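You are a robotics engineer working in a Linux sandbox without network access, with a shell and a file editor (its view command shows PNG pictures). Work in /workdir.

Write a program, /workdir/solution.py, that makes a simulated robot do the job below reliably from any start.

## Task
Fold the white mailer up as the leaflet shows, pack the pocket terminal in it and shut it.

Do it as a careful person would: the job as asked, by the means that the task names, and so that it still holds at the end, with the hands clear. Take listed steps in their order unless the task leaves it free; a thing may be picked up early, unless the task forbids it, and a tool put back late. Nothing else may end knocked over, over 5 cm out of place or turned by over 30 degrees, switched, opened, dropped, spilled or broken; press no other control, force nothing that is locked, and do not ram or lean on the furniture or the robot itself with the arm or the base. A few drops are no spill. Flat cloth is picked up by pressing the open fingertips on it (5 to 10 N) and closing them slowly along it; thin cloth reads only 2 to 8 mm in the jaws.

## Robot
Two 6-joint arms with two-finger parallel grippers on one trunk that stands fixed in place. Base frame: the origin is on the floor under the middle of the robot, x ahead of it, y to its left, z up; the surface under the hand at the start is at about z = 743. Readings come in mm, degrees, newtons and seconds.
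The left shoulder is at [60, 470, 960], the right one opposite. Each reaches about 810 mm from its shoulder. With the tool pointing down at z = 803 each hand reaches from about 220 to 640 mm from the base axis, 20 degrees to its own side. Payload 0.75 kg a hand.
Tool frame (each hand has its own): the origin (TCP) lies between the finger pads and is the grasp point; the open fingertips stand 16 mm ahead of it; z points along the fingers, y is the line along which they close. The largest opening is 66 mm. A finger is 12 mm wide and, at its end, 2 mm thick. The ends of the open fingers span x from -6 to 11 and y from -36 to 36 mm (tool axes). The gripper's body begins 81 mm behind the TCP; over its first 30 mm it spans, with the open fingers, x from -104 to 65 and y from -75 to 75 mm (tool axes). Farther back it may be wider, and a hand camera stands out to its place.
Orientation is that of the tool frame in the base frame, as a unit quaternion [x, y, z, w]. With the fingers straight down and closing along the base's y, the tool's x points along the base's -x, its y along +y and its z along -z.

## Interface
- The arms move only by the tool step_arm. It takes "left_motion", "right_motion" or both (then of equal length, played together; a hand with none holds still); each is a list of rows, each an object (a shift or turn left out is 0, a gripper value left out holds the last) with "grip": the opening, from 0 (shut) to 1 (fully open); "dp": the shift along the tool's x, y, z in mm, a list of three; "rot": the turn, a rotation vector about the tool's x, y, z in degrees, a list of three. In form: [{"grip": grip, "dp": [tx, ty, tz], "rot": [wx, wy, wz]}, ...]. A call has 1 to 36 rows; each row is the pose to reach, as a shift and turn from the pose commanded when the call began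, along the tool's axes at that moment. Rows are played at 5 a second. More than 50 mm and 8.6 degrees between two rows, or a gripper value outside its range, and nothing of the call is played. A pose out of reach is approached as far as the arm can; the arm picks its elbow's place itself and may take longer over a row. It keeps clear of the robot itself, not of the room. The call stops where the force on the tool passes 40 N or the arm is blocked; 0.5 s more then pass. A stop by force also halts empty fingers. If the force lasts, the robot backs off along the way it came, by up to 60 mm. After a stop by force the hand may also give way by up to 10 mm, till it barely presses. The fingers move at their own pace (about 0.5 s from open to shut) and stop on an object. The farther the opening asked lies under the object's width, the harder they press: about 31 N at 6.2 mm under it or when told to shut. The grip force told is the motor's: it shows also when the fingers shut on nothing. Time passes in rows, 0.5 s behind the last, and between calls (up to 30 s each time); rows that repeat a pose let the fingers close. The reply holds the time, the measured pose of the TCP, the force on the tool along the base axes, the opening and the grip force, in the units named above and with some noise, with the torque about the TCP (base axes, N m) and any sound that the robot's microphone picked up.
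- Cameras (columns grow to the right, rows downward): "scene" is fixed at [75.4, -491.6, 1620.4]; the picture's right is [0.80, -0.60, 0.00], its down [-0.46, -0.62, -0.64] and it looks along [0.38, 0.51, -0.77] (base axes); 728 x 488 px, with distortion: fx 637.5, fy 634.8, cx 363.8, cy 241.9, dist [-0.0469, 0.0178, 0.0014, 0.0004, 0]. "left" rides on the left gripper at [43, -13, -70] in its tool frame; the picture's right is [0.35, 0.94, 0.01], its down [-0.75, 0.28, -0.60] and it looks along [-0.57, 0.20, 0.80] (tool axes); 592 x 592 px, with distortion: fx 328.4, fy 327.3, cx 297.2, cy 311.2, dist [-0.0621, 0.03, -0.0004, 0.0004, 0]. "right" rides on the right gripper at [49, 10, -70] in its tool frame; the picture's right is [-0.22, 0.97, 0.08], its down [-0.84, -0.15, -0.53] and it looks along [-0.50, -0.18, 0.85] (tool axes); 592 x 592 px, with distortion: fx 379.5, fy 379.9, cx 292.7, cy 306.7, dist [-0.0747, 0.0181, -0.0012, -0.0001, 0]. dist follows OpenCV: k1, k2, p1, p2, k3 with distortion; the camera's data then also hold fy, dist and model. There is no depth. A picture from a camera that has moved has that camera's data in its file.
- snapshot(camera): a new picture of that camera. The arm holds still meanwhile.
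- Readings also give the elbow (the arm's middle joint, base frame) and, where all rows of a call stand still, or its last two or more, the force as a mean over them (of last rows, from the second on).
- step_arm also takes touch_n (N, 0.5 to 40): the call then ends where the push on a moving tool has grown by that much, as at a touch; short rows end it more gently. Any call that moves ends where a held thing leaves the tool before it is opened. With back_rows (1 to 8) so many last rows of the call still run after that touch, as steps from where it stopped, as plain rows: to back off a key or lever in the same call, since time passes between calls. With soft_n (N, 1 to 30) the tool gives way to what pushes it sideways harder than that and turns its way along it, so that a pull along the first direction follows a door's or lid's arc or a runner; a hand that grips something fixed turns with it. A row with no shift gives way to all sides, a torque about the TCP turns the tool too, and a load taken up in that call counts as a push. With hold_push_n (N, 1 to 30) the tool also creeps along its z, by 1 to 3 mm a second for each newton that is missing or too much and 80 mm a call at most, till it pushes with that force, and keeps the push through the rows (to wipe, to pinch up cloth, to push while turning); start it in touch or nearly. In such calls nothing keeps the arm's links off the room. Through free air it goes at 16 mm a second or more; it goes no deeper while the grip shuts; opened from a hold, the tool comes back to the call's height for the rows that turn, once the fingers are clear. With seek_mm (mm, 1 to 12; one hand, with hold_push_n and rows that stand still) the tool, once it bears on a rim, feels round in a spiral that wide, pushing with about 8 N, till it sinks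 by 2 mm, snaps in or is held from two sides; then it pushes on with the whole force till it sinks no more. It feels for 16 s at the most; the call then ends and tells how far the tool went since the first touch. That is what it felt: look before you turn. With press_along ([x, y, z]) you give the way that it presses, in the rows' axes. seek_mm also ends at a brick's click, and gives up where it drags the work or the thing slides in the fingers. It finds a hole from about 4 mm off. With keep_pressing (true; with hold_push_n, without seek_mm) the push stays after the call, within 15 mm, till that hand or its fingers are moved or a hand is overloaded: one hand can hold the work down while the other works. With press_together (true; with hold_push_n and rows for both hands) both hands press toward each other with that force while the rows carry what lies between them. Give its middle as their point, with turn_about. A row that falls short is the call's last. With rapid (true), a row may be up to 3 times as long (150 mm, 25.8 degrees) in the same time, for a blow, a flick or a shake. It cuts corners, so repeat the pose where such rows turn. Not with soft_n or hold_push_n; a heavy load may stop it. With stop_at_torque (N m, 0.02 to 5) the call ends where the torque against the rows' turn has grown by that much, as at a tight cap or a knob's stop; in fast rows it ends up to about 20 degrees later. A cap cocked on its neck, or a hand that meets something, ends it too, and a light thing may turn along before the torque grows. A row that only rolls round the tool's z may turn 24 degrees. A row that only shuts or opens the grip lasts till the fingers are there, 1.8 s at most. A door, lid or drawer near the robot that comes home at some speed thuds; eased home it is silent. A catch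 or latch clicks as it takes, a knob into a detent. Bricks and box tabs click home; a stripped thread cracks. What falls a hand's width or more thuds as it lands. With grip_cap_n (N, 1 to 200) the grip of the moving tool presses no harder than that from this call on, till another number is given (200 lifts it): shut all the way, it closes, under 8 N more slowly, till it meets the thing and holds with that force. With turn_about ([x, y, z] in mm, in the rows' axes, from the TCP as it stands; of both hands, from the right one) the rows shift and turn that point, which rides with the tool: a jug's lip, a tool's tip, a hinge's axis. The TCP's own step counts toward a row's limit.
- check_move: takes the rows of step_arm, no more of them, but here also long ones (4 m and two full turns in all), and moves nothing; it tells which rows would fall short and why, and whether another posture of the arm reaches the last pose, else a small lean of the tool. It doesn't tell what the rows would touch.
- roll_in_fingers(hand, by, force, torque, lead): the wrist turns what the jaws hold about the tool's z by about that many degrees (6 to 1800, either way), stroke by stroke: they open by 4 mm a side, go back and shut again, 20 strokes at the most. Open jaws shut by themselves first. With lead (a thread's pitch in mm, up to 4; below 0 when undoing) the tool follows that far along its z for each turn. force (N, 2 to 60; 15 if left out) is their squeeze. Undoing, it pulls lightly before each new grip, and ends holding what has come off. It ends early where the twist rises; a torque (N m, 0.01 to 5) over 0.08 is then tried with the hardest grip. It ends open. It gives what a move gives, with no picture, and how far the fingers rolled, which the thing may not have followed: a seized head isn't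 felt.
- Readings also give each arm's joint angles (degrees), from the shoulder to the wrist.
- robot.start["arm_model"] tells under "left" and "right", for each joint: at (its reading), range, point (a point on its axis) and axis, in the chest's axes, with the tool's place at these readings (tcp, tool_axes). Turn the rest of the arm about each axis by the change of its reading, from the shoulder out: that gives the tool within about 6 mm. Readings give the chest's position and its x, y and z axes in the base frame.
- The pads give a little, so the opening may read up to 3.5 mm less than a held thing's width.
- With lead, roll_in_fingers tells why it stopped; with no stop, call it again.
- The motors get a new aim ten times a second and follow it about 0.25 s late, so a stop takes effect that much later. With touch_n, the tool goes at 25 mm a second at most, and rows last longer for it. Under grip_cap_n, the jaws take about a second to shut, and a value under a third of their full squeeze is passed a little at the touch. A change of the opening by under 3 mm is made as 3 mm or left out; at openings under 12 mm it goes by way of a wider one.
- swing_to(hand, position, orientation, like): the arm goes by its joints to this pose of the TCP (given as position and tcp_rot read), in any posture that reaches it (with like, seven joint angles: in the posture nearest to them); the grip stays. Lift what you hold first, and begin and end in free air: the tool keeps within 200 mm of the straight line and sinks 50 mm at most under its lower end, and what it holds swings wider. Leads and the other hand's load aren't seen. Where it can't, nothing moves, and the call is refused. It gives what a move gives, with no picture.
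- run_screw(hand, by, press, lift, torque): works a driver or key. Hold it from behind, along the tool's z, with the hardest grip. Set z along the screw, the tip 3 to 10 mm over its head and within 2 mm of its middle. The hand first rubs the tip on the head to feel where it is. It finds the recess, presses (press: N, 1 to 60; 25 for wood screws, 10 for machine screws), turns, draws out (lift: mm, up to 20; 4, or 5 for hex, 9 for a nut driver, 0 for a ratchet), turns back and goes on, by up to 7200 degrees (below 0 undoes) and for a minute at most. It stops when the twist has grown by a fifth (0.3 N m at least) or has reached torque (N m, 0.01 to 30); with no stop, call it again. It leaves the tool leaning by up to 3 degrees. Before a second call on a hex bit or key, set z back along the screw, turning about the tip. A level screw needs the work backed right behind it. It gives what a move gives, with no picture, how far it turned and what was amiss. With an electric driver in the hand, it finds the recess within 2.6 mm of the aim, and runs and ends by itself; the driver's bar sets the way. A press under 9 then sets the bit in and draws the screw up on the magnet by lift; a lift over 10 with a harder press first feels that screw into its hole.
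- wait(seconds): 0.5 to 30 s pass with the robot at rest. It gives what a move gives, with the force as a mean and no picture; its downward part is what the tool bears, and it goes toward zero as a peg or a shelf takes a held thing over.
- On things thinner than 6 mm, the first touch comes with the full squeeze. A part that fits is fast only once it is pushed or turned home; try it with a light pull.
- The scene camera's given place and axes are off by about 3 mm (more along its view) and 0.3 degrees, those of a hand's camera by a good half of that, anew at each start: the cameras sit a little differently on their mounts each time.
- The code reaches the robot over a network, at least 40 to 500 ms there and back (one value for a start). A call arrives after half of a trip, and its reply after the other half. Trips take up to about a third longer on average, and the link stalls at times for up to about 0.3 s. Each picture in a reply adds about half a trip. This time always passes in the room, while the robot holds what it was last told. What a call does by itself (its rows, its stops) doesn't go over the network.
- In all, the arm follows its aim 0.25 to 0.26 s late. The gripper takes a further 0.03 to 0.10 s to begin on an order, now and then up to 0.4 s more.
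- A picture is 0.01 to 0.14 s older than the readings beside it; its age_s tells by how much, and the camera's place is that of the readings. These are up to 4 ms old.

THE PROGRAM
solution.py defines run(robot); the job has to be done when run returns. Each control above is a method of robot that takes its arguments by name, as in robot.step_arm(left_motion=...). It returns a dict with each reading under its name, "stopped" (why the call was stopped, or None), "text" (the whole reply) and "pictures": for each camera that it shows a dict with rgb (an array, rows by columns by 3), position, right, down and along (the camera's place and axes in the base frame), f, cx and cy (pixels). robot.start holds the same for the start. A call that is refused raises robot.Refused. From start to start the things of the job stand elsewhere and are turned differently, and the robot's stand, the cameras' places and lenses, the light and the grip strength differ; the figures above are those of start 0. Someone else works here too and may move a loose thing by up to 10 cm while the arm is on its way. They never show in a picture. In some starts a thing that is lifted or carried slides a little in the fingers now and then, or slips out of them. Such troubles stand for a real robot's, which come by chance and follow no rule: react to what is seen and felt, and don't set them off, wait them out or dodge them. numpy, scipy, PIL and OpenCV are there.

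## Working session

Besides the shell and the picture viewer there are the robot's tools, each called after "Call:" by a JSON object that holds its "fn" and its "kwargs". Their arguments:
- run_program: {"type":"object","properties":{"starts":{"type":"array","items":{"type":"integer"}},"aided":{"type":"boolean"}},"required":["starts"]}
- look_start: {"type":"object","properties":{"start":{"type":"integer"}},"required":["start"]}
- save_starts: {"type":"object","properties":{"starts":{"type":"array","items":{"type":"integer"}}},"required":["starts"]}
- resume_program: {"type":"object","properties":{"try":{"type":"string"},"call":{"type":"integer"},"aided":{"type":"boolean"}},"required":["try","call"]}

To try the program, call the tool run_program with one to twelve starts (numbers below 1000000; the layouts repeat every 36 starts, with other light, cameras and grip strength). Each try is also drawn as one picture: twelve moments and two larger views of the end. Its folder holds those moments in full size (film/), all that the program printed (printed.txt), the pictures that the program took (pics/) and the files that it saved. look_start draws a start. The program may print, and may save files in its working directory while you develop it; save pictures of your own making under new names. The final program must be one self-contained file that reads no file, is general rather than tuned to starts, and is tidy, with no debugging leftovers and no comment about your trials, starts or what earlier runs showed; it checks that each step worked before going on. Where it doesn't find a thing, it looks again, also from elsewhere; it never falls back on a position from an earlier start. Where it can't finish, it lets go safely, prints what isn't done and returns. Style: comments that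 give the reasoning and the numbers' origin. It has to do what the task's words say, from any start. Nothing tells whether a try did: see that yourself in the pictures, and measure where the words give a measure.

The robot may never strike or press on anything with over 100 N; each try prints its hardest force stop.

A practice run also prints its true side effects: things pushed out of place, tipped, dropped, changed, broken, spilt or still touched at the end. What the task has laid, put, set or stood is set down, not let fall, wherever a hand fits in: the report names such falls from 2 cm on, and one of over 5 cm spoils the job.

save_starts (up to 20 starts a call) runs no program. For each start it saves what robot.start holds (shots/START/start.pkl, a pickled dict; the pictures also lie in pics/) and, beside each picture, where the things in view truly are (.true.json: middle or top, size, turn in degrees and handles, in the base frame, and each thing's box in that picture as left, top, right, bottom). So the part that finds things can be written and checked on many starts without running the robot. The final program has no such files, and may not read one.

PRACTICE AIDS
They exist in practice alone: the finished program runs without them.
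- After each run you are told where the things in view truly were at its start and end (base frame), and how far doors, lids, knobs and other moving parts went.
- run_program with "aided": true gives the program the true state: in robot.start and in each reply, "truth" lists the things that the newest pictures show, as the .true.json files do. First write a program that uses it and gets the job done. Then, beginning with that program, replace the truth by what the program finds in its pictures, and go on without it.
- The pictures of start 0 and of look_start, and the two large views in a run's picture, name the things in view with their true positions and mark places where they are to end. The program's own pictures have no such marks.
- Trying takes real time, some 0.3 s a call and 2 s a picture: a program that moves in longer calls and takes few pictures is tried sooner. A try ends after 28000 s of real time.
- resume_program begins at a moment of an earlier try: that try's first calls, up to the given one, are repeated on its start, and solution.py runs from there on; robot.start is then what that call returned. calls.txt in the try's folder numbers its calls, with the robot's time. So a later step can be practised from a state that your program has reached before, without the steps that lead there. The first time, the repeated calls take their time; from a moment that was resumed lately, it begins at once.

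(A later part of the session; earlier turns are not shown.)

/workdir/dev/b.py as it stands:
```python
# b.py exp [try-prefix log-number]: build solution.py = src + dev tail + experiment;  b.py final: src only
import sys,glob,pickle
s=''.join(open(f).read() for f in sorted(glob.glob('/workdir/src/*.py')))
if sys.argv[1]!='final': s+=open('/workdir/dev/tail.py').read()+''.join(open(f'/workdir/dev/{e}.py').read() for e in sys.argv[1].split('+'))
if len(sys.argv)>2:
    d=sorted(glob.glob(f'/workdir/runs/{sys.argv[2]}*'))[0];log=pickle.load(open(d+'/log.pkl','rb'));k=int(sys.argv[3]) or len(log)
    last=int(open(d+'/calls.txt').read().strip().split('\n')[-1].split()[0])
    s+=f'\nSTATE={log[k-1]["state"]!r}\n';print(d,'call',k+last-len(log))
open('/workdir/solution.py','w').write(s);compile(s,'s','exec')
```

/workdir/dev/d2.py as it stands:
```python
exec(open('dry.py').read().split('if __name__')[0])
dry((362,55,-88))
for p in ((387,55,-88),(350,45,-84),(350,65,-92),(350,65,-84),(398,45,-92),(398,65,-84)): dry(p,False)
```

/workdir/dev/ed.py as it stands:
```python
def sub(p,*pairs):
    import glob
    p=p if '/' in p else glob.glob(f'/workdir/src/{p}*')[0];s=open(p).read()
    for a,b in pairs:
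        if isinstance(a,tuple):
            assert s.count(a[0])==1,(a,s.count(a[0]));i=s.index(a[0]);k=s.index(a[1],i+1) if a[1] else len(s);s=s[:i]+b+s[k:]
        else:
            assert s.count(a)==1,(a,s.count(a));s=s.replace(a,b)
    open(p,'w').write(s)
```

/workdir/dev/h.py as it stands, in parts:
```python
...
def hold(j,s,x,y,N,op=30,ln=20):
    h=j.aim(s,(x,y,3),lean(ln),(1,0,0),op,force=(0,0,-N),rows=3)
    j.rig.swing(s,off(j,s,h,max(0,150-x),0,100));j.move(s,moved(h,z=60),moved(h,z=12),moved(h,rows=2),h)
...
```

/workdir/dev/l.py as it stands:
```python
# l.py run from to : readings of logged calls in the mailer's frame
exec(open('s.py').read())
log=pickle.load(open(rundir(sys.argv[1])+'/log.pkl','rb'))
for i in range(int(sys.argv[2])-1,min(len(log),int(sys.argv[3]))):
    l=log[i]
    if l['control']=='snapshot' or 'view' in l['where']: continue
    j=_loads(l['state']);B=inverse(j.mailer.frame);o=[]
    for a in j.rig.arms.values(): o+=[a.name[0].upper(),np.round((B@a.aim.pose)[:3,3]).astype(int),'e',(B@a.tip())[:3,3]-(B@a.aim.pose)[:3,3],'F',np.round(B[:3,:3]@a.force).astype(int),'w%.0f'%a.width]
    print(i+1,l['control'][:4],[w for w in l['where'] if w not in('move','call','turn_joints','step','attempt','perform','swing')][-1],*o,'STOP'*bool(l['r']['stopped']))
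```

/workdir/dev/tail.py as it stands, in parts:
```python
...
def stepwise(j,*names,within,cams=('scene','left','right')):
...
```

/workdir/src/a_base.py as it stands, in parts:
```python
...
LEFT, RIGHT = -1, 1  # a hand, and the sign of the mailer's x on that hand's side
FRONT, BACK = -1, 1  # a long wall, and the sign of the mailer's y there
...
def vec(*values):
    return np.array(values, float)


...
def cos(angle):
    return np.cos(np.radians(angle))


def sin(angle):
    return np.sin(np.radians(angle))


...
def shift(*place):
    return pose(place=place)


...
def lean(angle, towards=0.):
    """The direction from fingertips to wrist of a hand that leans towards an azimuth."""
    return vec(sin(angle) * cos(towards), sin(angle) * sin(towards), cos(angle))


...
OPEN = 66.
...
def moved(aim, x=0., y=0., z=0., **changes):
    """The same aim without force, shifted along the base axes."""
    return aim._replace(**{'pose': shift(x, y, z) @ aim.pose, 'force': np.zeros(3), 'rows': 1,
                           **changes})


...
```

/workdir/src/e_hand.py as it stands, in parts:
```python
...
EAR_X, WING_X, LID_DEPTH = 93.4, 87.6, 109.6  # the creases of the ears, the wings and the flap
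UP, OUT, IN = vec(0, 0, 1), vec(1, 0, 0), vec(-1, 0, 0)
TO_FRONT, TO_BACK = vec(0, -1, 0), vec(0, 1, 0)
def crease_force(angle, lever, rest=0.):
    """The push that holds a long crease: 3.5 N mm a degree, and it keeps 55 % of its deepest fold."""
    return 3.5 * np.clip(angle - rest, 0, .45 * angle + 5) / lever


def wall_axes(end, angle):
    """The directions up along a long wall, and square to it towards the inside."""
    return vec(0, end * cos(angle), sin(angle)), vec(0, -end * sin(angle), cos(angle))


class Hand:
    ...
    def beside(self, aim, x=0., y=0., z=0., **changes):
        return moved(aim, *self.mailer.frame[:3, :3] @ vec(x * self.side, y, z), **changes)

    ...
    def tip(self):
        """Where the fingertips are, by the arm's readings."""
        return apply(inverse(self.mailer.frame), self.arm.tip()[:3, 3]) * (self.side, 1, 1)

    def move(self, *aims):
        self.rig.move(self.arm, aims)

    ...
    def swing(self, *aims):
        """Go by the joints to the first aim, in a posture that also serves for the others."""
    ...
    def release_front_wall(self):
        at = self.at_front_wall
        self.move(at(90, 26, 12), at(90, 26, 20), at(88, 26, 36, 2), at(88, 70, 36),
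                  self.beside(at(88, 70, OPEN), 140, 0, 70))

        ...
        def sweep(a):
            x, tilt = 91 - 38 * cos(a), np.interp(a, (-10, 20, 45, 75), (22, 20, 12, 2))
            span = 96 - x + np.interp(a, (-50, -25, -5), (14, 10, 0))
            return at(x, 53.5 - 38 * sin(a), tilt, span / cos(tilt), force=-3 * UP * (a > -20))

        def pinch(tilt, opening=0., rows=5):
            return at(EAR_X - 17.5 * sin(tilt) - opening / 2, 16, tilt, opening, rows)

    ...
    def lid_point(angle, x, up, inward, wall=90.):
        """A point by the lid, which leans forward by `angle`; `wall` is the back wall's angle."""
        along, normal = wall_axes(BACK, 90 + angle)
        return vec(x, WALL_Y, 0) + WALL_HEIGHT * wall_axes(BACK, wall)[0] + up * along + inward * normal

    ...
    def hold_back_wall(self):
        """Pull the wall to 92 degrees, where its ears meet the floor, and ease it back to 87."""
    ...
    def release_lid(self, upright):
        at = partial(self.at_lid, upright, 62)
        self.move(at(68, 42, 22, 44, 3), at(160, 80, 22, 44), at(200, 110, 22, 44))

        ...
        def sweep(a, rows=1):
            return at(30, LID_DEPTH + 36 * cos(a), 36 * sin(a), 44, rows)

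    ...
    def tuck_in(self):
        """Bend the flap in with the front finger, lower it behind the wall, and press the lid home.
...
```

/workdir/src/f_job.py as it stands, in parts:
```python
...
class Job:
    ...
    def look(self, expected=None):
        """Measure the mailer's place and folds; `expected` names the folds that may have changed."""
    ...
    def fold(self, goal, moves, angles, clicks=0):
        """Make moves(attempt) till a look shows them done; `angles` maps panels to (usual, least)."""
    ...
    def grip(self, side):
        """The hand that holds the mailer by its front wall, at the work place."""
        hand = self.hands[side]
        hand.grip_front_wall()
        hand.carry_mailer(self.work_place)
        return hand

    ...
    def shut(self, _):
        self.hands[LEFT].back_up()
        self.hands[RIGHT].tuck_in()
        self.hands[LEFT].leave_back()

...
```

Call:
{"fn": "run_program", "kwargs": {"starts": [2,6], "aided": true}}

```text
start 2: the program ran to its end; ended at 961 s after 414 calls; force stops 0; side effects: none; picture: runs/068_start2/film.png
truly, at the start (base frame, mm): white mailer middle [354.0, 124.0, 741.0], turned -56.0 degrees; pocket terminal middle [385.0, -125.0, 754.0], turned -30.0 degrees; white mailer inside top [357.0, 126.0, 742.0], turned -56.0 degrees; white mailer right front ear middle [354.0, -18.0, 741.0], turned to -0.0 degrees (shut 90.0, open 0.0); white mailer left back ear middle [354.0, 267.0, 741.0], turned to 0.0 degrees (shut 90.0, open 0.0); white mailer front wall middle [287.0, 78.0, 741.0], turned to 0.0 degrees (shut 90.0, open 0.0); white mailer left lid wing middle [430.0, 306.0, 741.0], turned to 0.0 degrees (shut 90.0, open 0.0); white mailer back wall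 middle [422.0, 171.0, 741.0], turned to -0.0 degrees (shut 90.0, open 0.0); white mailer left outer wall middle [285.0, 225.0, 741.0], turned to -0.0 degrees (shut 90.0, open 0.0); white mailer right outer wall middle [423.0, 24.0, 741.0], turned to -0.0 degrees (shut 90.0, open 0.0); white mailer left wall top middle [269.0, 248.0, 741.0], turned to -0.0 degrees (shut 90.0, open 0.0); white mailer right wall top middle [439.0, 0.0, 741.0], turned to -0.0 degrees (shut 90.0, open 0.0); white mailer lid middle [488.0, 216.0, 741.0], turned to 0.0 degrees (shut 90.0, open 0.0); white mailer left inner wall middle [253.0, 271.0, 741.0], turned to -0.0 degrees (shut 90.0, open 0.0); white mailer right inner wall middle [455.0, -23.0, 741.0], turned to -0.0 degrees (shut 90.0, open 0.0); white mailer left front ear middle [221.0, 176.0, 741.0], turned to 0.0 degrees (shut 90.0, open 0.0)
truly, at the end (base frame, mm): white mailer right wall top middle [313.0, -32.0, 793.0], turned to 87.3 degrees (shut 90.0, open 0.0); white mailer left wall top middle [288.0, 154.0, 793.0], turned to 88.4 degrees (shut 90.0, open 0.0); white mailer right lid wing middle [311.0, -27.0, 771.0], turned to 87.8 degrees (shut 90.0, open 0.0); white mailer right outer wall middle [314.0, -34.0, 767.0], turned to 89.5 degrees (shut 90.0, open 0.0); white mailer right inner wall middle [313.0, -30.0, 767.0], turned to 92.9 degrees (shut 90.0, open 0.0); white mailer left lid wing middle [287.0, 148.0, 771.0], turned to 87.8 degrees (shut 90.0, open 0.0); white mailer left outer wall middle [288.0, 156.0, 767.0], turned to 89.5 degrees (shut 90.0, open 0.0); white mailer left inner wall middle [288.0, 151.0, 767.0], turned to 91.7 degrees (shut 90.0, open 0.0); white mailer lid middle [301.0,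 61.0, 791.0], turned to 90.8 degrees (shut 90.0, open 0.0); white mailer back wall middle [356.0, 68.0, 767.0], turned to 91.4 degrees (shut 90.0, open 0.0); white mailer front wall middle [245.0, 53.0, 766.0], turned to 89.1 degrees (shut 90.0, open 0.0); round speaker middle [372.0, -391.0, 744.0], turned -148.0 degrees; flat battery middle [469.0, -387.0, 745.0], turned -130.0 degrees; stripe reader middle [270.0, -401.0, 745.0], turned -73.0 degrees; mailer leaflet middle [700.0, 314.0, 872.0], turned -77.0 degrees; aerial frame middle [306.0, -472.0, 745.0], turned -85.0 degrees
truly, parts that move: white mailer right front ear turns from 90 (shut) to 0 (open) degrees: -0 at the start, -43.7 to 172 on the way, 89.5 at the end; white mailer left back ear turns from 90 (shut) to 0 (open) degrees: 0 at the start, -11.2 to 163.7 on the way, 89.5 at the end; white mailer front wall turns from 90 (shut) to 0 (open) degrees: 0 at the start, 0 to 153.7 on the way, 89.1 at the end; white mailer left lid wing turns from 90 (shut) to 0 (open) degrees: 0 at the start, -1.4 to 87.8 on the way, 87.8 at the end; white mailer back wall turns from 90 (shut) to 0 (open) degrees: -0 at the start, -0.1 to 145.1 on the way, 91.4 at the end; white mailer left outer wall turns from 90 (shut) to 0 (open) degrees: -0 at the start, -0 to 90.5 on the way, 89.5 at the end; white mailer right outer wall turns from 90 (shut) to 0 (open) degrees: -0 at the start, -0 to 90.5 on the way, 89.5 at the end; white mailer left wall top turns from 90 (shut) to 0 (open) degrees: -0 at the start, -0.5 to 102.2 on the way, 88.4 at the end
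27 cal [358.4 122.5 -56. ] [ 4.4 -1.5] -1.5 7
47 T [358 123 -56] q88   
56 T [351  56 -79] q84   
65 T [354  50 -84] q84   
93 cal [354.1  49.1 -84.2] [ 4.1 -1.9] -1.5 20
111 T [364  51 -88] q81 BW=48 LBE=7  
128 T [364  51 -88] q82 FW=54 RFE=14  
139 T [380  47 -89] q84 L=-6 RFE=0  
147 T [379  55 -87] q83   
161 T [379  55 -87] q73 FW=108 LFE=-4(-19) RFE=-3(-19)  
170 T [362  53 -88] q73 LFE=-1(-19) RFE=-4(-19)  
183 T [361  54 -88] q68 BW=84 LFE=1(-19) LBE=-4 RFE=0(-19)  
199 T [361  55 -89] q66 BW=76 LFE=1(-19) LBE=96 RFE=0(-19)  
213 T [363  54 -88] q74 LFE=-2(-19) RFE=-1(-19) RBE=95  
226 T [364  53 -89] q78 FW=87 LFE=93 RFE=-17  
239 T [367  53 -88] q80 RFE=98  
254 T [368  51 -88] q79 LOW=42  
269 T [370  53 -88] q79 ROW=43  
  !! 277 ['heard: click, click']
285 T [369  54 -89] q78 BW=87 L=0 ROW=88 RWT=52(87) RIW=92  
  !! 292 ['heard: click, click']
299 T [367  53 -88] q80 LOW=89 LWT=52(88) LIW=90 RWT=90 RFE=90 RBE=90  
310 T [368  53 -89] q80 L=-26 LWT=90 LBE=90  
330 T [368  53 -89] q83   
344 T [368  53 -89] q77 L=-4 TF=53  
355 T [368  51 -90] q76 LLW=84  
358 T [368  51 -90] q76   
folding the wings in: swing_to was refused: it found no way there; nothing moved
366 T [368  51 -90] q76   
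377 T [364  54 -90] q77 TF=47 RLW=89  
384 T [362  53 -89] q88 L=43  
396 T [336  58 -80] q68 L=52 TF=46(68)  
401 T [334  58 -81] q87 TF=65  
413 T [305  59 -83] q87 L=91 TF=84  
cpu 92

start 6: the program ran to its end; ended at 924 s after 434 calls; force stops 0; side effects: none; picture: runs/068_start6/film.png
truly, at the start (base frame, mm): white mailer middle [319.0, 235.0, 735.0], turned -118.0 degrees; pocket terminal middle [417.0, -48.0, 748.0], turned -93.0 degrees; white mailer inside top [322.0, 233.0, 736.0], turned -118.0 degrees; white mailer right inner wall middle [236.0, 77.0, 735.0], turned to 0.0 degrees (shut 90.0, open 0.0); white mailer right back ear middle [335.0, 93.0, 735.0], turned to 0.0 degrees (shut 90.0, open 0.0); white mailer right wall top middle [249.0, 102.0, 735.0], turned to 0.0 degrees (shut 90.0, open 0.0); white mailer right outer wall middle [262.0, 127.0, 735.0], turned to 0.0 degrees (shut 90.0, open 0.0); white mailer right lid wing middle [416.0, 64.0, 735.0], turned to 0.0 degrees (shut 90.0, open 0.0); white mailer right front ear middle [193.0, 168.0, 735.0], turned to -0.0 degrees (shut 90.0, open 0.0); white mailer left wall top middle [389.0, 368.0, 735.0], turned to 0.0 degrees (shut 90.0, open 0.0); white mailer left front ear middle [302.0, 376.0, 735.0], turned to -0.0 degrees (shut 90.0, open 0.0); white mailer left outer wall middle [375.0, 343.0, 735.0], turned to 0.0 degrees (shut 90.0, open 0.0); white mailer left inner wall middle [402.0, 393.0, 735.0], turned to 0.0 degrees (shut 90.0, open 0.0); white mailer back wall middle [392.0, 197.0, 735.0], turned to -0.0 degrees (shut 90.0, open 0.0); white mailer lid middle [463.0, 159.0, 735.0], turned to -0.0 degrees (shut 90.0, open 0.0); white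 mailer left back ear middle [445.0, 302.0, 735.0], turned to 0.0 degrees (shut 90.0, open 0.0)
truly, at the end (base frame, mm): white mailer middle [272.0, 61.0, 735.0], turned -70.0 degrees; pocket terminal middle [291.0, 66.0, 750.0], turned -164.0 degrees; white mailer right lid wing middle [301.0, -22.0, 808.0], turned to 88.9 degrees (shut 90.0, open 0.0); white mailer right wall top middle [304.0, -27.0, 787.0], turned to 85.8 degrees (shut 90.0, open 0.0); white mailer right outer wall middle [305.0, -29.0, 761.0], turned to 89.5 degrees (shut 90.0, open 0.0); white mailer right inner wall middle [303.0, -24.0, 762.0], turned to 94.2 degrees (shut 90.0, open 0.0); white mailer tuck flap middle [224.0, 44.0, 845.0], turned to 64.9 degrees (shut 90.0, open 0.0); white mailer lid middle [284.0, 66.0, 821.0], turned to 50.6 degrees (shut 90.0, open 0.0); white mailer left lid wing middle [241.0, 144.0, 808.0], turned to 87.5 degrees (shut 90.0, open 0.0); white mailer left wall top middle [240.0, 150.0, 787.0], turned to 88.5 degrees (shut 90.0, open 0.0); white mailer front wall middle [220.0, 42.0, 761.0], turned to 90.6 degrees (shut 90.0, open 0.0); white mailer left outer wall middle [239.0, 152.0, 761.0], turned to 89.5 degrees (shut 90.0, open 0.0); white mailer back wall middle [324.0, 80.0, 761.0], turned to 90.9 degrees (shut 90.0, open 0.0); round speaker middle [351.0, -386.0, 739.0], turned -54.0 degrees; stripe reader middle [245.0, -436.0, 739.0], turned -87.0 degrees; flat battery middle [469.0, -419.0, 739.0], turned -79.0 degrees
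truly, parts that move: white mailer right inner wall turns from 90 (shut) to 0 (open) degrees: 0 at the start, 0 to 118.2 on the way, 94.2 at the end; white mailer right back ear turns from 90 (shut) to 0 (open) degrees: 0 at the start, -6.4 to 164.4 on the way, 89.5 at the end; white mailer right wall top turns from 90 (shut) to 0 (open) degrees: 0 at the start, -0.6 to 99.2 on the way, 85.8 at the end; white mailer right outer wall turns from 90 (shut) to 0 (open) degrees: 0 at the start, 0 to 90.5 on the way, 89.5 at the end; white mailer right lid wing turns from 90 (shut) to 0 (open) degrees: 0 at the start, -1.3 to 89 on the way, 88.9 at the end; white mailer right front ear turns from 90 (shut) to 0 (open) degrees: -0 at the start, -48.5 to 172 on the way, 89.5 at the end; white mailer left wall top turns from 90 (shut) to 0 (open) degrees: 0 at the start, -0.3 to 100.9 on the way, 88.5 at the end; white mailer left front ear turns from 90 (shut) to 0 (open) degrees: -0 at the start, -48.5 to 172 on the way, 89.5 at the end
27 cal [ 322.2  234.1 -117.2] [ 3.2 -0.9] 0.8 7
45 T [ 322  234 -117] q91   
54 T [292 117 -96] q85   
63 T [294  68 -89] q83   
91 cal [294.5  71.8 -88.8] [4.5 1.8] -1.6 20
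109 T [362  54 -89] q83 BW=48 LBE=10  
126 T [366  52 -88] q79 FW=55 RFE=16  
137 T [380  50 -90] q81 RFE=-2  
145 T [378  55 -87] q82   
159 T [378  55 -87] q80 FW=86 LFE=-22 RFE=-24  
168 T [363  56 -88] q82   
181 T [356  58 -86] q75 BW=81 LBE=2  
197 T [356  57 -86] q78 BW=72 LBE=96  
211 T [356  57 -86] q78 L=-5 RBE=93  
224 T [360  57 -86] q79 LFE=97  
237 T [363  58 -86] q80 RFE=97  
252 T [366  57 -86] q79 LOW=43  
267 T [368  57 -86] q78 ROW=43  
  !! 275 ['heard: click, click']
283 T [365  55 -86] q83 BW=87 L=0 ROW=90 RWT=52(86) RIW=92  
  !! 290 ['heard: click, click']
297 T [369  55 -87] q82 LOW=88 LWT=112(89) LIW=28(92) LFE=92 RWT=90 RFE=90  
308 T [369  56 -87] q82 L=-26 LWT=90 LIW=90 LBE=90  
328 T [369  56 -86] q80   
340 T [369  57 -86] q84 L=-3 TF=51  
351 T [364  55 -86] q83 TF=56 LLW=87  
362 T [362  55 -86] q81 TF=48 RLW=79(86)  
365 T [362  55 -86] q82 L=-8 RLW=84  
376 T [359  57 -86] q83 TF=56 RLW=90  
383 T [358  57 -86] q87 L=43 TF=51  
395 T [324  57 -84] q85 L=48 TF=68  
400 T [324  57 -84] q89   
412 T [300  61 -82] q71 L=54 TF=51(65)  
417 T [299  61 -82] q87 TF=59  
shutting the lid: a place is out of the right arm's reach
428 T [288  62 -76] q87 TF=64  
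shutting the lid: a place is out of the right arm's reach
434 UNFINISHED shutting the lid
cpu 93
```

```bash
cd /workdir/dev; cp -r ../src ../bak/src068; cat > x.py <<'E'
def main(j):
    j.look({'lid':40})
    stepwise(j,'L','TF',within=('tuck_in',))
    j.shut(0);j.look({'lid':90,'flap':90})
E
python b.py x 068_start6 383
```

```text
/workdir/runs/068_start6 call 383
```

Call:
{"fn": "resume_program", "kwargs": {"try": "068_start6", "call": 383, "aided": true}}

```text
start 6: the program ran to its end; ended at 863 s after 97 calls; force stops 0; side effects: none; picture: runs/069_start6/film.png
truly, at the start (base frame, mm): white mailer middle [319.0, 235.0, 735.0], turned -118.0 degrees; pocket terminal middle [417.0, -48.0, 748.0], turned -93.0 degrees; white mailer inside top [322.0, 233.0, 736.0], turned -118.0 degrees; white mailer right inner wall middle [236.0, 77.0, 735.0], turned to 0.0 degrees (shut 90.0, open 0.0); white mailer right back ear middle [335.0, 93.0, 735.0], turned to 0.0 degrees (shut 90.0, open 0.0); white mailer right wall top middle [249.0, 102.0, 735.0], turned to 0.0 degrees (shut 90.0, open 0.0); white mailer right outer wall middle [262.0, 127.0, 735.0], turned to 0.0 degrees (shut 90.0, open 0.0); white mailer right lid wing middle [416.0, 64.0, 735.0], turned to 0.0 degrees (shut 90.0, open 0.0); white mailer right front ear middle [193.0, 168.0, 735.0], turned to -0.0 degrees (shut 90.0, open 0.0); white mailer left wall top middle [389.0, 368.0, 735.0], turned to 0.0 degrees (shut 90.0, open 0.0); white mailer left front ear middle [302.0, 376.0, 735.0], turned to -0.0 degrees (shut 90.0, open 0.0); white mailer left outer wall middle [375.0, 343.0, 735.0], turned to 0.0 degrees (shut 90.0, open 0.0); white mailer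 left inner wall middle [402.0, 393.0, 735.0], turned to 0.0 degrees (shut 90.0, open 0.0); white mailer back wall middle [392.0, 197.0, 735.0], turned to -0.0 degrees (shut 90.0, open 0.0); white mailer lid middle [463.0, 159.0, 735.0], turned to -0.0 degrees (shut 90.0, open 0.0); white mailer left back ear middle [445.0, 302.0, 735.0], turned to 0.0 degrees (shut 90.0, open 0.0)
truly, at the end (base frame, mm): white mailer middle [327.0, 53.0, 735.0], turned -86.0 degrees; pocket terminal middle [341.0, 54.0, 750.0], turned -176.0 degrees; white mailer right lid wing middle [331.0, -35.0, 806.0], turned to 89.0 degrees (shut 90.0, open 0.0); white mailer left lid wing middle [318.0, 141.0, 806.0], turned to 87.5 degrees (shut 90.0, open 0.0); white mailer right wall top middle [334.0, -40.0, 787.0], turned to 85.8 degrees (shut 90.0, open 0.0); white mailer left wall top middle [320.0, 147.0, 787.0], turned to 88.5 degrees (shut 90.0, open 0.0); white mailer right outer wall middle [334.0, -43.0, 761.0], turned to 89.5 degrees (shut 90.0, open 0.0); white mailer right inner wall middle [334.0, -38.0, 762.0], turned to 94.2 degrees (shut 90.0, open 0.0); white mailer left outer wall middle [320.0, 149.0, 761.0], turned to 89.5 degrees (shut 90.0, open 0.0); white mailer lid middle [338.0, 54.0, 820.0], turned to 52.4 degrees (shut 90.0, open 0.0); white mailer tuck flap middle [275.0, 49.0, 840.0], turned to 68.9 degrees (shut 90.0, open 0.0); white mailer back wall middle [382.0, 57.0, 761.0], turned to 91.0 degrees (shut 90.0, open 0.0); white mailer front wall middle [271.0, 49.0, 761.0], turned to 90.7 degrees (shut 90.0, open 0.0); round speaker middle [351.0, -386.0, 739.0], turned -54.0 degrees; mailer leaflet middle [727.0, 262.0, 867.0], turned -95.0 degrees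; flat battery middle [469.0, -419.0, 739.0], turned -79.0 degrees
truly, parts that move: white mailer right inner wall turns from 90 (shut) to 0 (open) degrees: 0 at the start, 0 to 118.2 on the way, 94.2 at the end; white mailer right back ear turns from 90 (shut) to 0 (open) degrees: 0 at the start, -6.4 to 164.4 on the way, 89.5 at the end; white mailer right wall top turns from 90 (shut) to 0 (open) degrees: 0 at the start, -0.6 to 99.2 on the way, 85.8 at the end; white mailer right outer wall turns from 90 (shut) to 0 (open) degrees: 0 at the start, 0 to 90.5 on the way, 89.5 at the end; white mailer right lid wing turns from 90 (shut) to 0 (open) degrees: 0 at the start, -1.3 to 89 on the way, 89 at the end; white mailer right front ear turns from 90 (shut) to 0 (open) degrees: -0 at the start, -48.5 to 172 on the way, 89.5 at the end; white mailer left wall top turns from 90 (shut) to 0 (open) degrees: 0 at the start, -0.3 to 100.9 on the way, 88.5 at the end; white mailer left front ear turns from 90 (shut) to 0 (open) degrees: -0 at the start, -48.5 to 172 on the way, 89.5 at the end
3 T [358  57 -86] q85 FW=90 BW=90 L=43 TF=51 LOW=90 LWT=90 LIW=90 LLW=86 LFE=90 LBE=90 ROW=90 RWT=90 RIW=90 RLW=90 RFE=90 RBE=90  
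7 r [170 -23 187] [ 1  1 -1] F [-1  2  0] w52 L=41 TF=54 [1 1 0]
11 r [  0 -23 167] [ 1 -3  0] F [ 3 -2 -1] w52 L=41 TF=54 [1 1 0]
15 r [  0 -23 137] [-1 -3  1] F [-1  0  1] w52 L=42 TF=54 [1 1 0]
19 r [  0 -36 105] [ 0 -2 -1] F [-1  1  2] w52 L=56 TF=68 [1 1 0]
23 r [  0 -30  95] [ 1  0 -2] F [ 3 -4  1] w52 L=57 TF=90 [1 1 0]
27 r [  0 -20  93] [1 2 0] F [ 2 -5  2] w52 L=55 TF=112 [1 1 0]
31 r [  0 -13  91] [2 6 3] F [ 2 -6  1] w52 L=52 TF=130 [1 1 0]
35 r [  0 -16  80] [ 4 12  4] F [-1 -1  2] w52 L=52 TF=132 [1 1 0]
39 r [  0 -19  69] [ 5 15  6] F [ 0 -1  2] w52 L=52 TF=131 [1 1 0]
43 r [  0 -22  62] [ 5 18  8] F [-1  0  4] w52 L=58 TF=134 [1 1 0]
47 r [  0 -22  63] [ 6 13  6] F [ 5 -1  7] w66 L=62 TF=125 [1 1 0]
51 r [  0 -33  61] [-2  4  9] F [-4  3  6] w66 L=62 TF=125 [-20   7   1]
55 r [  0 -37  55] [-2  8 14] F [ 2  0 11] w66 L=63 TF=125 [-20   7   1]
59 r [  0 -37  57] [-2  8 12] F [-1  2  4] w66 L=63 TF=125 [-20   7   1]
63 r [  0 -37  80] [ 1  0 -2] F [ 0  0 -1] w66 L=58 TF=107 [-21   6   1]
67 r [  0 -67  80] [ 1  2 -1] F [-3  3  0] w66 L=62 TF=93 [-39   4  -8]
71 r [  0 -67  56] [-1 -1  3] F [-1 -1  4] w66 L=84 TF=71 [-39   4  -8]
75 r [  0 -67  55] [-1 -1  2] F [ 0  0 14] w66 L=87 TF=60 [-39   4  -8]
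79 r [  0 -67  56] [-1 -1  1] F [1 1 5] w66 L=87 TF=59 [-39   4  -8]
83 r [  0 -67  72] [ 0 -1 -2] F [ 0  0 -2] w66 L=77 TF=65 [-39   4  -8]
87 r [170 -27 170] [ 2  2 -1] F [-2  2  0] w66 L=52 TF=69 [-26  -2   0]
97 T [331  54 -86] q84 L=54 TF=66  
cpu 12
```

```bash
cd /workdir/dev; python l.py 068_start2 344 362 | cut -c1-170; tail -n +355 ../runs/068_start2/calls.txt | head -8 | cut -c1-200; python - <<'E'
from ed import sub
sub('e',(("    def tuck_in","    # ---- the terminal"),'''    def tuck_in(self):
        """Bend the flap in with the front finger while the rear one lowers the lid; press it home.

        At 115 degrees the flap's edge passes 12 mm behind the wall, and as far from the terminal.
        """
        rest = self.mailer.fold['lid'], self.mailer.fold['flap']

        def wrist(lid):  # the hand turns with the lid, so that the fingertips don't have to slide
            return lean(15) + sin(max(lid - 58, 0)) * TO_FRONT

        def on_flap(lid, flap):
            inward = wall_axes(BACK, 90 + lid + flap)[1]
            point = self.lid_point(lid, 0, LID_DEPTH + 28 * cos(flap), 28 * sin(flap)) - inward
            return self.aim(point, wrist(lid), IN, 51, TO_FRONT,
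                            .45 * crease_force(flap, 28, rest[1]) * inward, 3)

        def on_lid(lid, turn, down):
            return self.aim(self.lid_point(lid, 0, 55, -2), wrist(turn), IN, OPEN, TO_BACK,
                            -down * UP, 3)

        above = moved(on_flap(*rest), z=30)
        path = ((56, 65), (58, 85), (58, 100), (58, 110), (58, 115), (63, 115), (69, 115), (75, 112))
        tucking = [*[on_flap(*angles) for angles in path], on_lid(77, 72, 3), on_lid(84, 64, 5),
                   on_lid(90, 58, 8)]
        leaving = [on_lid(91, 58, 14), on_lid(90, 58, 0), moved(on_lid(90, 58, 0), z=20, rows=4),
                   self.beside(on_lid(90, 58, 0), 170, 0, 115)]
        self.swing(self.beside(above, 170, 0, 20), above, *tucking, *leaving)
        self.move(above, on_flap(*rest))
        self.follow(tucking, leaving)

'''),
("""    def check_pinch""",'''    def follow(self, aims, rest):
        """Play aims one by one and make up for what the soft arm misses; then play the rest."""
        extra, most = np.zeros(3), vec(15, 15, 4)
        for aim in aims:
            self.move(aim._replace(pose=shift(*extra) @ aim.pose))
            extra = np.clip(extra + .7 * (aim.pose - self.arm.tip())[:3, 3], -most, most)
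        self.move(*[aim._replace(pose=shift(*extra) @ aim.pose) for aim in rest])

    def check_pinch'''),
("""        self.check_pinch()
        self.mailer.fold['wall', FRONT] = 90.
""","""        self.check_pinch()
"""),
(("    def release_front_wall","    def carry_mailer"),'''    def release_front_wall(self):
        """Follow the wall as it springs back, or it would push the light mailer away."""
        at, angle = self.at_front_wall, min(self.mailer.fold['wall', FRONT] + 4, 88)
        wide = 35 + (90 - angle) / 2
        over = moved(at(angle, 36, wide), z=36)
        self.move(at(89, 26, 12), at((angle + 90) / 2, 26, 22, 2), at(angle, 28, wide, 2), over,
                  self.beside(over, 140, 0, 70, opening=OPEN))
        self.mailer.fold['wall', FRONT] = angle

'''),
("def fold_wing(self, deepest):","def fold_wing(self):"),
("Sweep a wing round its crease; at the end the rear finger backs the lid up.","Sweep a wing round its crease and pinch it flat on the lid; it springs back to square."),
("np.linspace(0, deepest, 11)), *map(sweep, (135, 120)),","range(0, 181, 18)), *map(sweep, (160, 140, 120)),"),
("""        def pinch(tilt, opening=0., rows=5):
            return at(EAR_X - 17.5 * sin(tilt) - opening / 2, 16, tilt, opening, rows)

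""",""),
(("    def roll_side","        def sweep(a):\n            x, tilt"),'''    def at_side(self, x, z, tilt, opening, rows=1, force=(0, 0, 0)):
        return self.aim((x, -8, z), lean(tilt) + .1 * TO_FRONT, TO_BACK, opening, IN, force, rows)

    def roll_side(self):
        """Sweep the inner wall over the ears with the inner finger, while the outer one backs it up."""
        at = self.at_side

'''),
("""        both = self.rig.clicks + 2
""",""),
(("        # Leaning out lifts the tabs","    # ---- the lid"),'''        self.move(self.pinching_side(3))

    def pinching_side(self, tilt, opening=0., rows=5):
        return self.at_side(EAR_X - 17.5 * sin(tilt) - opening / 2, 16, tilt, opening, rows)

    def rock_side(self):
        """Leaning out lifts the tabs off the floor, and leaning in drives them into their slots."""
        self.move(self.pinching_side(12))
        self.move(self.pinching_side(-17))

    def release_side(self):
        self.move(self.pinching_side(0), self.pinching_side(0, 30, 3), self.at_side(64, 100, 6, OPEN),
                  self.at_side(170, 130, 6, OPEN))

'''),
(("            lack, here = goal","    def release_lid"),'''            if abs(goal - self.tip()[1]) > 1:
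                self.ease_back(.7 * (goal - self.tip()[1]))

    def ease_back(self, y):
        self.move(self.beside(self.arm.aim, 0, y, force=self.arm.aim.force, rows=2))

'''))
sub('f',(("        self.hands[LEFT].hold_back_wall()","    def open_lid"),'''        holder = self.hands[LEFT]
        holder.hold_back_wall()
        self.lock_side(RIGHT, partial(holder.ease_back, -3))
        holder.release_lid(0)

    def lock_second_side(self, _):
        holder = self.grip(RIGHT)
        self.lock_side(LEFT, lambda: None)
        holder.release_front_wall()

    def lock_side(self, side, readjust):
        """Rock the rolled wall till both its tabs have clicked; readjust() changes the hold."""
        hand, both = self.hands[side], self.rig.clicks + 2
        hand.roll_side()
        for _ in range(4):
            hand.rock_side()
            if self.rig.clicks >= both:
                break
            readjust()
        hand.release_side()

'''),
("def fold_wing(self, side, attempt)","def fold_wing(self, side, _)"),("fold_wing(min(170 + 10 * attempt, 180))","fold_wing()"),("(92, 86)","(90, 83)"))
E
python d2.py; cat > x.py <<'E'
def main(j):
    j.look({'lid':40})
    stepwise(j,'L','TF',within=('follow',))
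    j.shut(0);j.look({'lid':90,'flap':90})
E
python b.py x 068_start6 383
```

```text
345 swin grip_flap L [-154   12  167] e [-0.3  0.9  0.2] F [ 0  1 -1] w66 R [154  18 167] e [ 22.  -23.3  52.9] F [-2  2 -1] w66 
346 step grip_flap L [-154   12  167] e [-0.3  0.9  0.2] F [ 1  1 -1] w66 R [ 25  47 177] e [ 0.9  2.  -1.6] F [ 2 -3  1] w1 
347 swin fold_wing L [-154   12  167] e [-46.7  89.5  -8.7] F [ 0 -3  1] w66 R [ 25  47 177] e [ 0.9  2.  -1.6] F [ 2 -1  1] w1 
348 step fold_wing L [-107   38  128] e [-1.8 -0.7 -2.1] F [ 1  2 -2] w66 R [ 25  47 177] e [ 2.6  3.4 -1.5] F [ 2 -1  0] w1 
349 step fold_wing L [-220   43  194] e [-1.6  1.8 -1.1] F [-1 -1 -2] w66 R [ 25  47 177] e [ 2.6  3.4 -1.5] F [ 2 -2 -1] w1 
350 step release_flap L [-220   43  194] e [-1.6  0.9 -0.9] F [ 1  0 -2] w66 R [175  -4 221] e [0.9 0.8 0.9] F [-2  1 -2] w66 
359 step withdraw L [-156   12  167] e [-0.8  0.7 -0.1] F [ 0  0 -2] w66 R [152  20 167] e [ 0.2  0.  -1.1] F [ 2 -3  0] w66 
360 step withdraw L [-156   12  167] e [-0.8  0.7 -0.1] F [ 0  0 -1] w66 R [172  21 239] e [0.6 1.3 0.2] F [ 0  1 -1] w66 
361 step withdraw L [-156   12  167] e [-0.8  0.7 -0.1] F [ 0  0 -2] w66 R [222  21 289] e [0.6 1.2 1.6] F [-1 -1 -1] w66 
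362 step withdraw L [-156   12  167] e [-0.8  0.7 -0.1] F [ 0  0 -2] w66 R [292  21 329] e [ 0.8 -0.6  0.2] F [-1  1  1] w66 
355 818.3 s snapshot
356 820.3 s snapshot
357 820.8 s snapshot
358 821.2 s snapshot
359 824.6 s step_arm
360 826.1 s step_arm
361 827.3 s step_arm
362 828.7 s step_arm
(362, 55, -88) {'swing_to': 86, 'step_arm': 146, 'wait': 6} where/-1/cam/table=10 where/cam/d405=19 where/-1/rail/plat=14
(387, 55, -88)  
(350, 45, -84)  FAIL/fold_front_ear/LFE=l
(350, 65, -92)  
(350, 65, -84)  FAIL/fold_front_ear/LFE=l
(398, 45, -92)  FAIL/crease_back_wall/BW=l FAIL/back_up/L=l
(398, 65, -84)  
/workdir/runs/068_start6 call 383
```

Call:
{"fn": "resume_program", "kwargs": {"try": "068_start6", "call": 383, "aided": true}}

```text
start 6: the program ran to its end; ended at 855 s after 74 calls; force stops 0; side effects: none; picture: runs/070_start6/film.png
truly, at the start (base frame, mm): white mailer middle [319.0, 235.0, 735.0], turned -118.0 degrees; pocket terminal middle [417.0, -48.0, 748.0], turned -93.0 degrees; white mailer inside top [322.0, 233.0, 736.0], turned -118.0 degrees; white mailer right inner wall middle [236.0, 77.0, 735.0], turned to 0.0 degrees (shut 90.0, open 0.0); white mailer right back ear middle [335.0, 93.0, 735.0], turned to 0.0 degrees (shut 90.0, open 0.0); white mailer right wall top middle [249.0, 102.0, 735.0], turned to 0.0 degrees (shut 90.0, open 0.0); white mailer right outer wall middle [262.0, 127.0, 735.0], turned to 0.0 degrees (shut 90.0, open 0.0); white mailer right lid wing middle [416.0, 64.0, 735.0], turned to 0.0 degrees (shut 90.0, open 0.0); white mailer right front ear middle [193.0, 168.0, 735.0], turned to -0.0 degrees (shut 90.0, open 0.0); white mailer left wall top middle [389.0, 368.0, 735.0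], turned to 0.0 degrees (shut 90.0, open 0.0); white mailer left front ear middle [302.0, 376.0, 735.0], turned to -0.0 degrees (shut 90.0, open 0.0); white mailer left outer wall middle [375.0, 343.0, 735.0], turned to 0.0 degrees (shut 90.0, open 0.0); white mailer left inner wall middle [402.0, 393.0, 735.0], turned to 0.0 degrees (shut 90.0, open 0.0); white mailer back wall middle [392.0, 197.0, 735.0], turned to -0.0 degrees (shut 90.0, open 0.0); white mailer lid middle [463.0, 159.0, 735.0], turned to -0.0 degrees (shut 90.0, open 0.0); white mailer left back ear middle [445.0, 302.0, 735.0], turned to 0.0 degrees (shut 90.0, open 0.0)
truly, at the end (base frame, mm): white mailer right wall top middle [369.0, -38.0, 787.0], turned to 85.8 degrees (shut 90.0, open 0.0); white mailer left wall top middle [347.0, 148.0, 787.0], turned to 88.5 degrees (shut 90.0, open 0.0); white mailer right lid wing middle [367.0, -32.0, 766.0], turned to 89.0 degrees (shut 90.0, open 0.0); white mailer right outer wall middle [370.0, -40.0, 761.0], turned to 89.5 degrees (shut 90.0, open 0.0); white mailer left lid wing middle [346.0, 143.0, 766.0], turned to 87.9 degrees (shut 90.0, open 0.0); white mailer right inner wall middle [369.0, -35.0, 762.0], turned to 94.2 degrees (shut 90.0, open 0.0); white mailer left outer wall middle [347.0, 151.0, 761.0], turned to 89.5 degrees (shut 90.0, open 0.0); white mailer left inner wall middle [348.0, 146.0, 762.0], turned to 91.5 degrees (shut 90.0, open 0.0); white mailer lid middle [358.0, 55.0, 785.0], turned to 90.9 degrees (shut 90.0, open 0.0); white mailer back wall middle [413.0, 62.0, 761.0], turned to 91.2 degrees (shut 90.0, open 0.0); white mailer front wall middle [302.0, 49.0, 761.0], turned to 89.2 degrees (shut 90.0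, open 0.0); white mailer tuck flap middle [304.0, 49.0, 760.0], turned to 88.6 degrees (shut 90.0, open 0.0); round speaker middle [351.0, -386.0, 739.0], turned -54.0 degrees; mailer leaflet middle [727.0, 262.0, 867.0], turned -95.0 degrees; flat battery middle [469.0, -419.0, 739.0], turned -79.0 degrees; stripe reader middle [245.0, -436.0, 739.0], turned -87.0 degrees
truly, parts that move: white mailer right inner wall turns from 90 (shut) to 0 (open) degrees: 0 at the start, 0 to 94.3 on the way, 94.2 at the end; white mailer right back ear turns from 90 (shut) to 0 (open) degrees: 0 at the start, 0 to 0 on the way, 0 at the end; white mailer right wall top turns from 90 (shut) to 0 (open) degrees: 0 at the start, 0 to 85.8 on the way, 85.8 at the end; white mailer right outer wall turns from 90 (shut) to 0 (open) degrees: 0 at the start, 0 to 89.5 on the way, 89.5 at the end; white mailer right lid wing turns from 90 (shut) to 0 (open) degrees: 0 at the start, 0 to 89 on the way, 89 at the end; white mailer right front ear turns from 90 (shut) to 0 (open) degrees: -0 at the start, -0 to 89.5 on the way, 89.5 at the end; white mailer left wall top turns from 90 (shut) to 0 (open) degrees: 0 at the start, 0 to 88.6 on the way, 88.5 at the end; white mailer left front ear turns from 90 (shut) to 0 (open) degrees: -0 at the start, -0 to -0 on the way, -0 at the end
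3 T [358  57 -86] q85 FW=90 BW=90 L=43 TF=50 LOW=90 LWT=90 LIW=90 LLW=86 LFE=90 LBE=90 ROW=90 RWT=90 RIW=90 RLW=90 RFE=90 RBE=90  
8 r [  0 -34 101] [-1 -2  1] F [0 0 2] w51 L=56 TF=64 [1 1 0]
12 r [  1 -27  89] [-2 -4  1] F [ 4 -5  2] w51 L=60 TF=80 [1 1 0]
16 r [  1 -19  85] [-2 -5  0] F [ 3 -5  1] w52 L=61 TF=99 [1 1 0]
20 r [  2 -14  83] [-3 -6  1] F [ 3 -5  2] w52 L=61 TF=112 [1 1 0]
24 r [  3 -11  82] [-4 -6  1] F [ 5 -8  2] w52 L=61 TF=118 [1 1 0]
28 r [  3 -13  76] [-2 -1  1] F [-5  1  0] w52 L=66 TF=117 [6 0 3]
32 r [  2 -18  68] [0 2 0] F [-2  0  0] w52 L=72 TF=115 [6 0 3]
36 r [  1 -23  61] [2 4 1] F [-4  1  0] w52 L=76 TF=111 [6 0 3]
40 r [ -1 -32  59] [ 3  3 -2] F [3 0 2] w66 L=79 TF=98 [6 0 3]
44 r [ -2 -34  58] [ 4  2 -4] F [ 3 -1  3] w66 L=87 TF=92 [6 0 3]
48 r [ -3 -34  58] [ 5  1 -5] F [ 5 -3  6] w66 L=91 TF=89 [6 0 3]
52 r [ -5 -34  58] [ 6  1 -5] F [ 8 -5 13] w66 L=91 TF=89 [6 0 3]
56 r [ -5 -34  59] [ 3  2 -4] F [ 1 -1  0] w66 L=91 TF=89 [6 0 3]
60 r [ -5 -34  79] [ 3  3 -3] F [ 1  0 -1] w66 L=91 TF=89 [6 0 3]
64 r [165 -34 174] [-1  0 -4] F [-1  2  1] w66 L=91 TF=89 [6 0 3]
74 T [362  56 -83] q84 L=92 TF=90  
cpu 5
```

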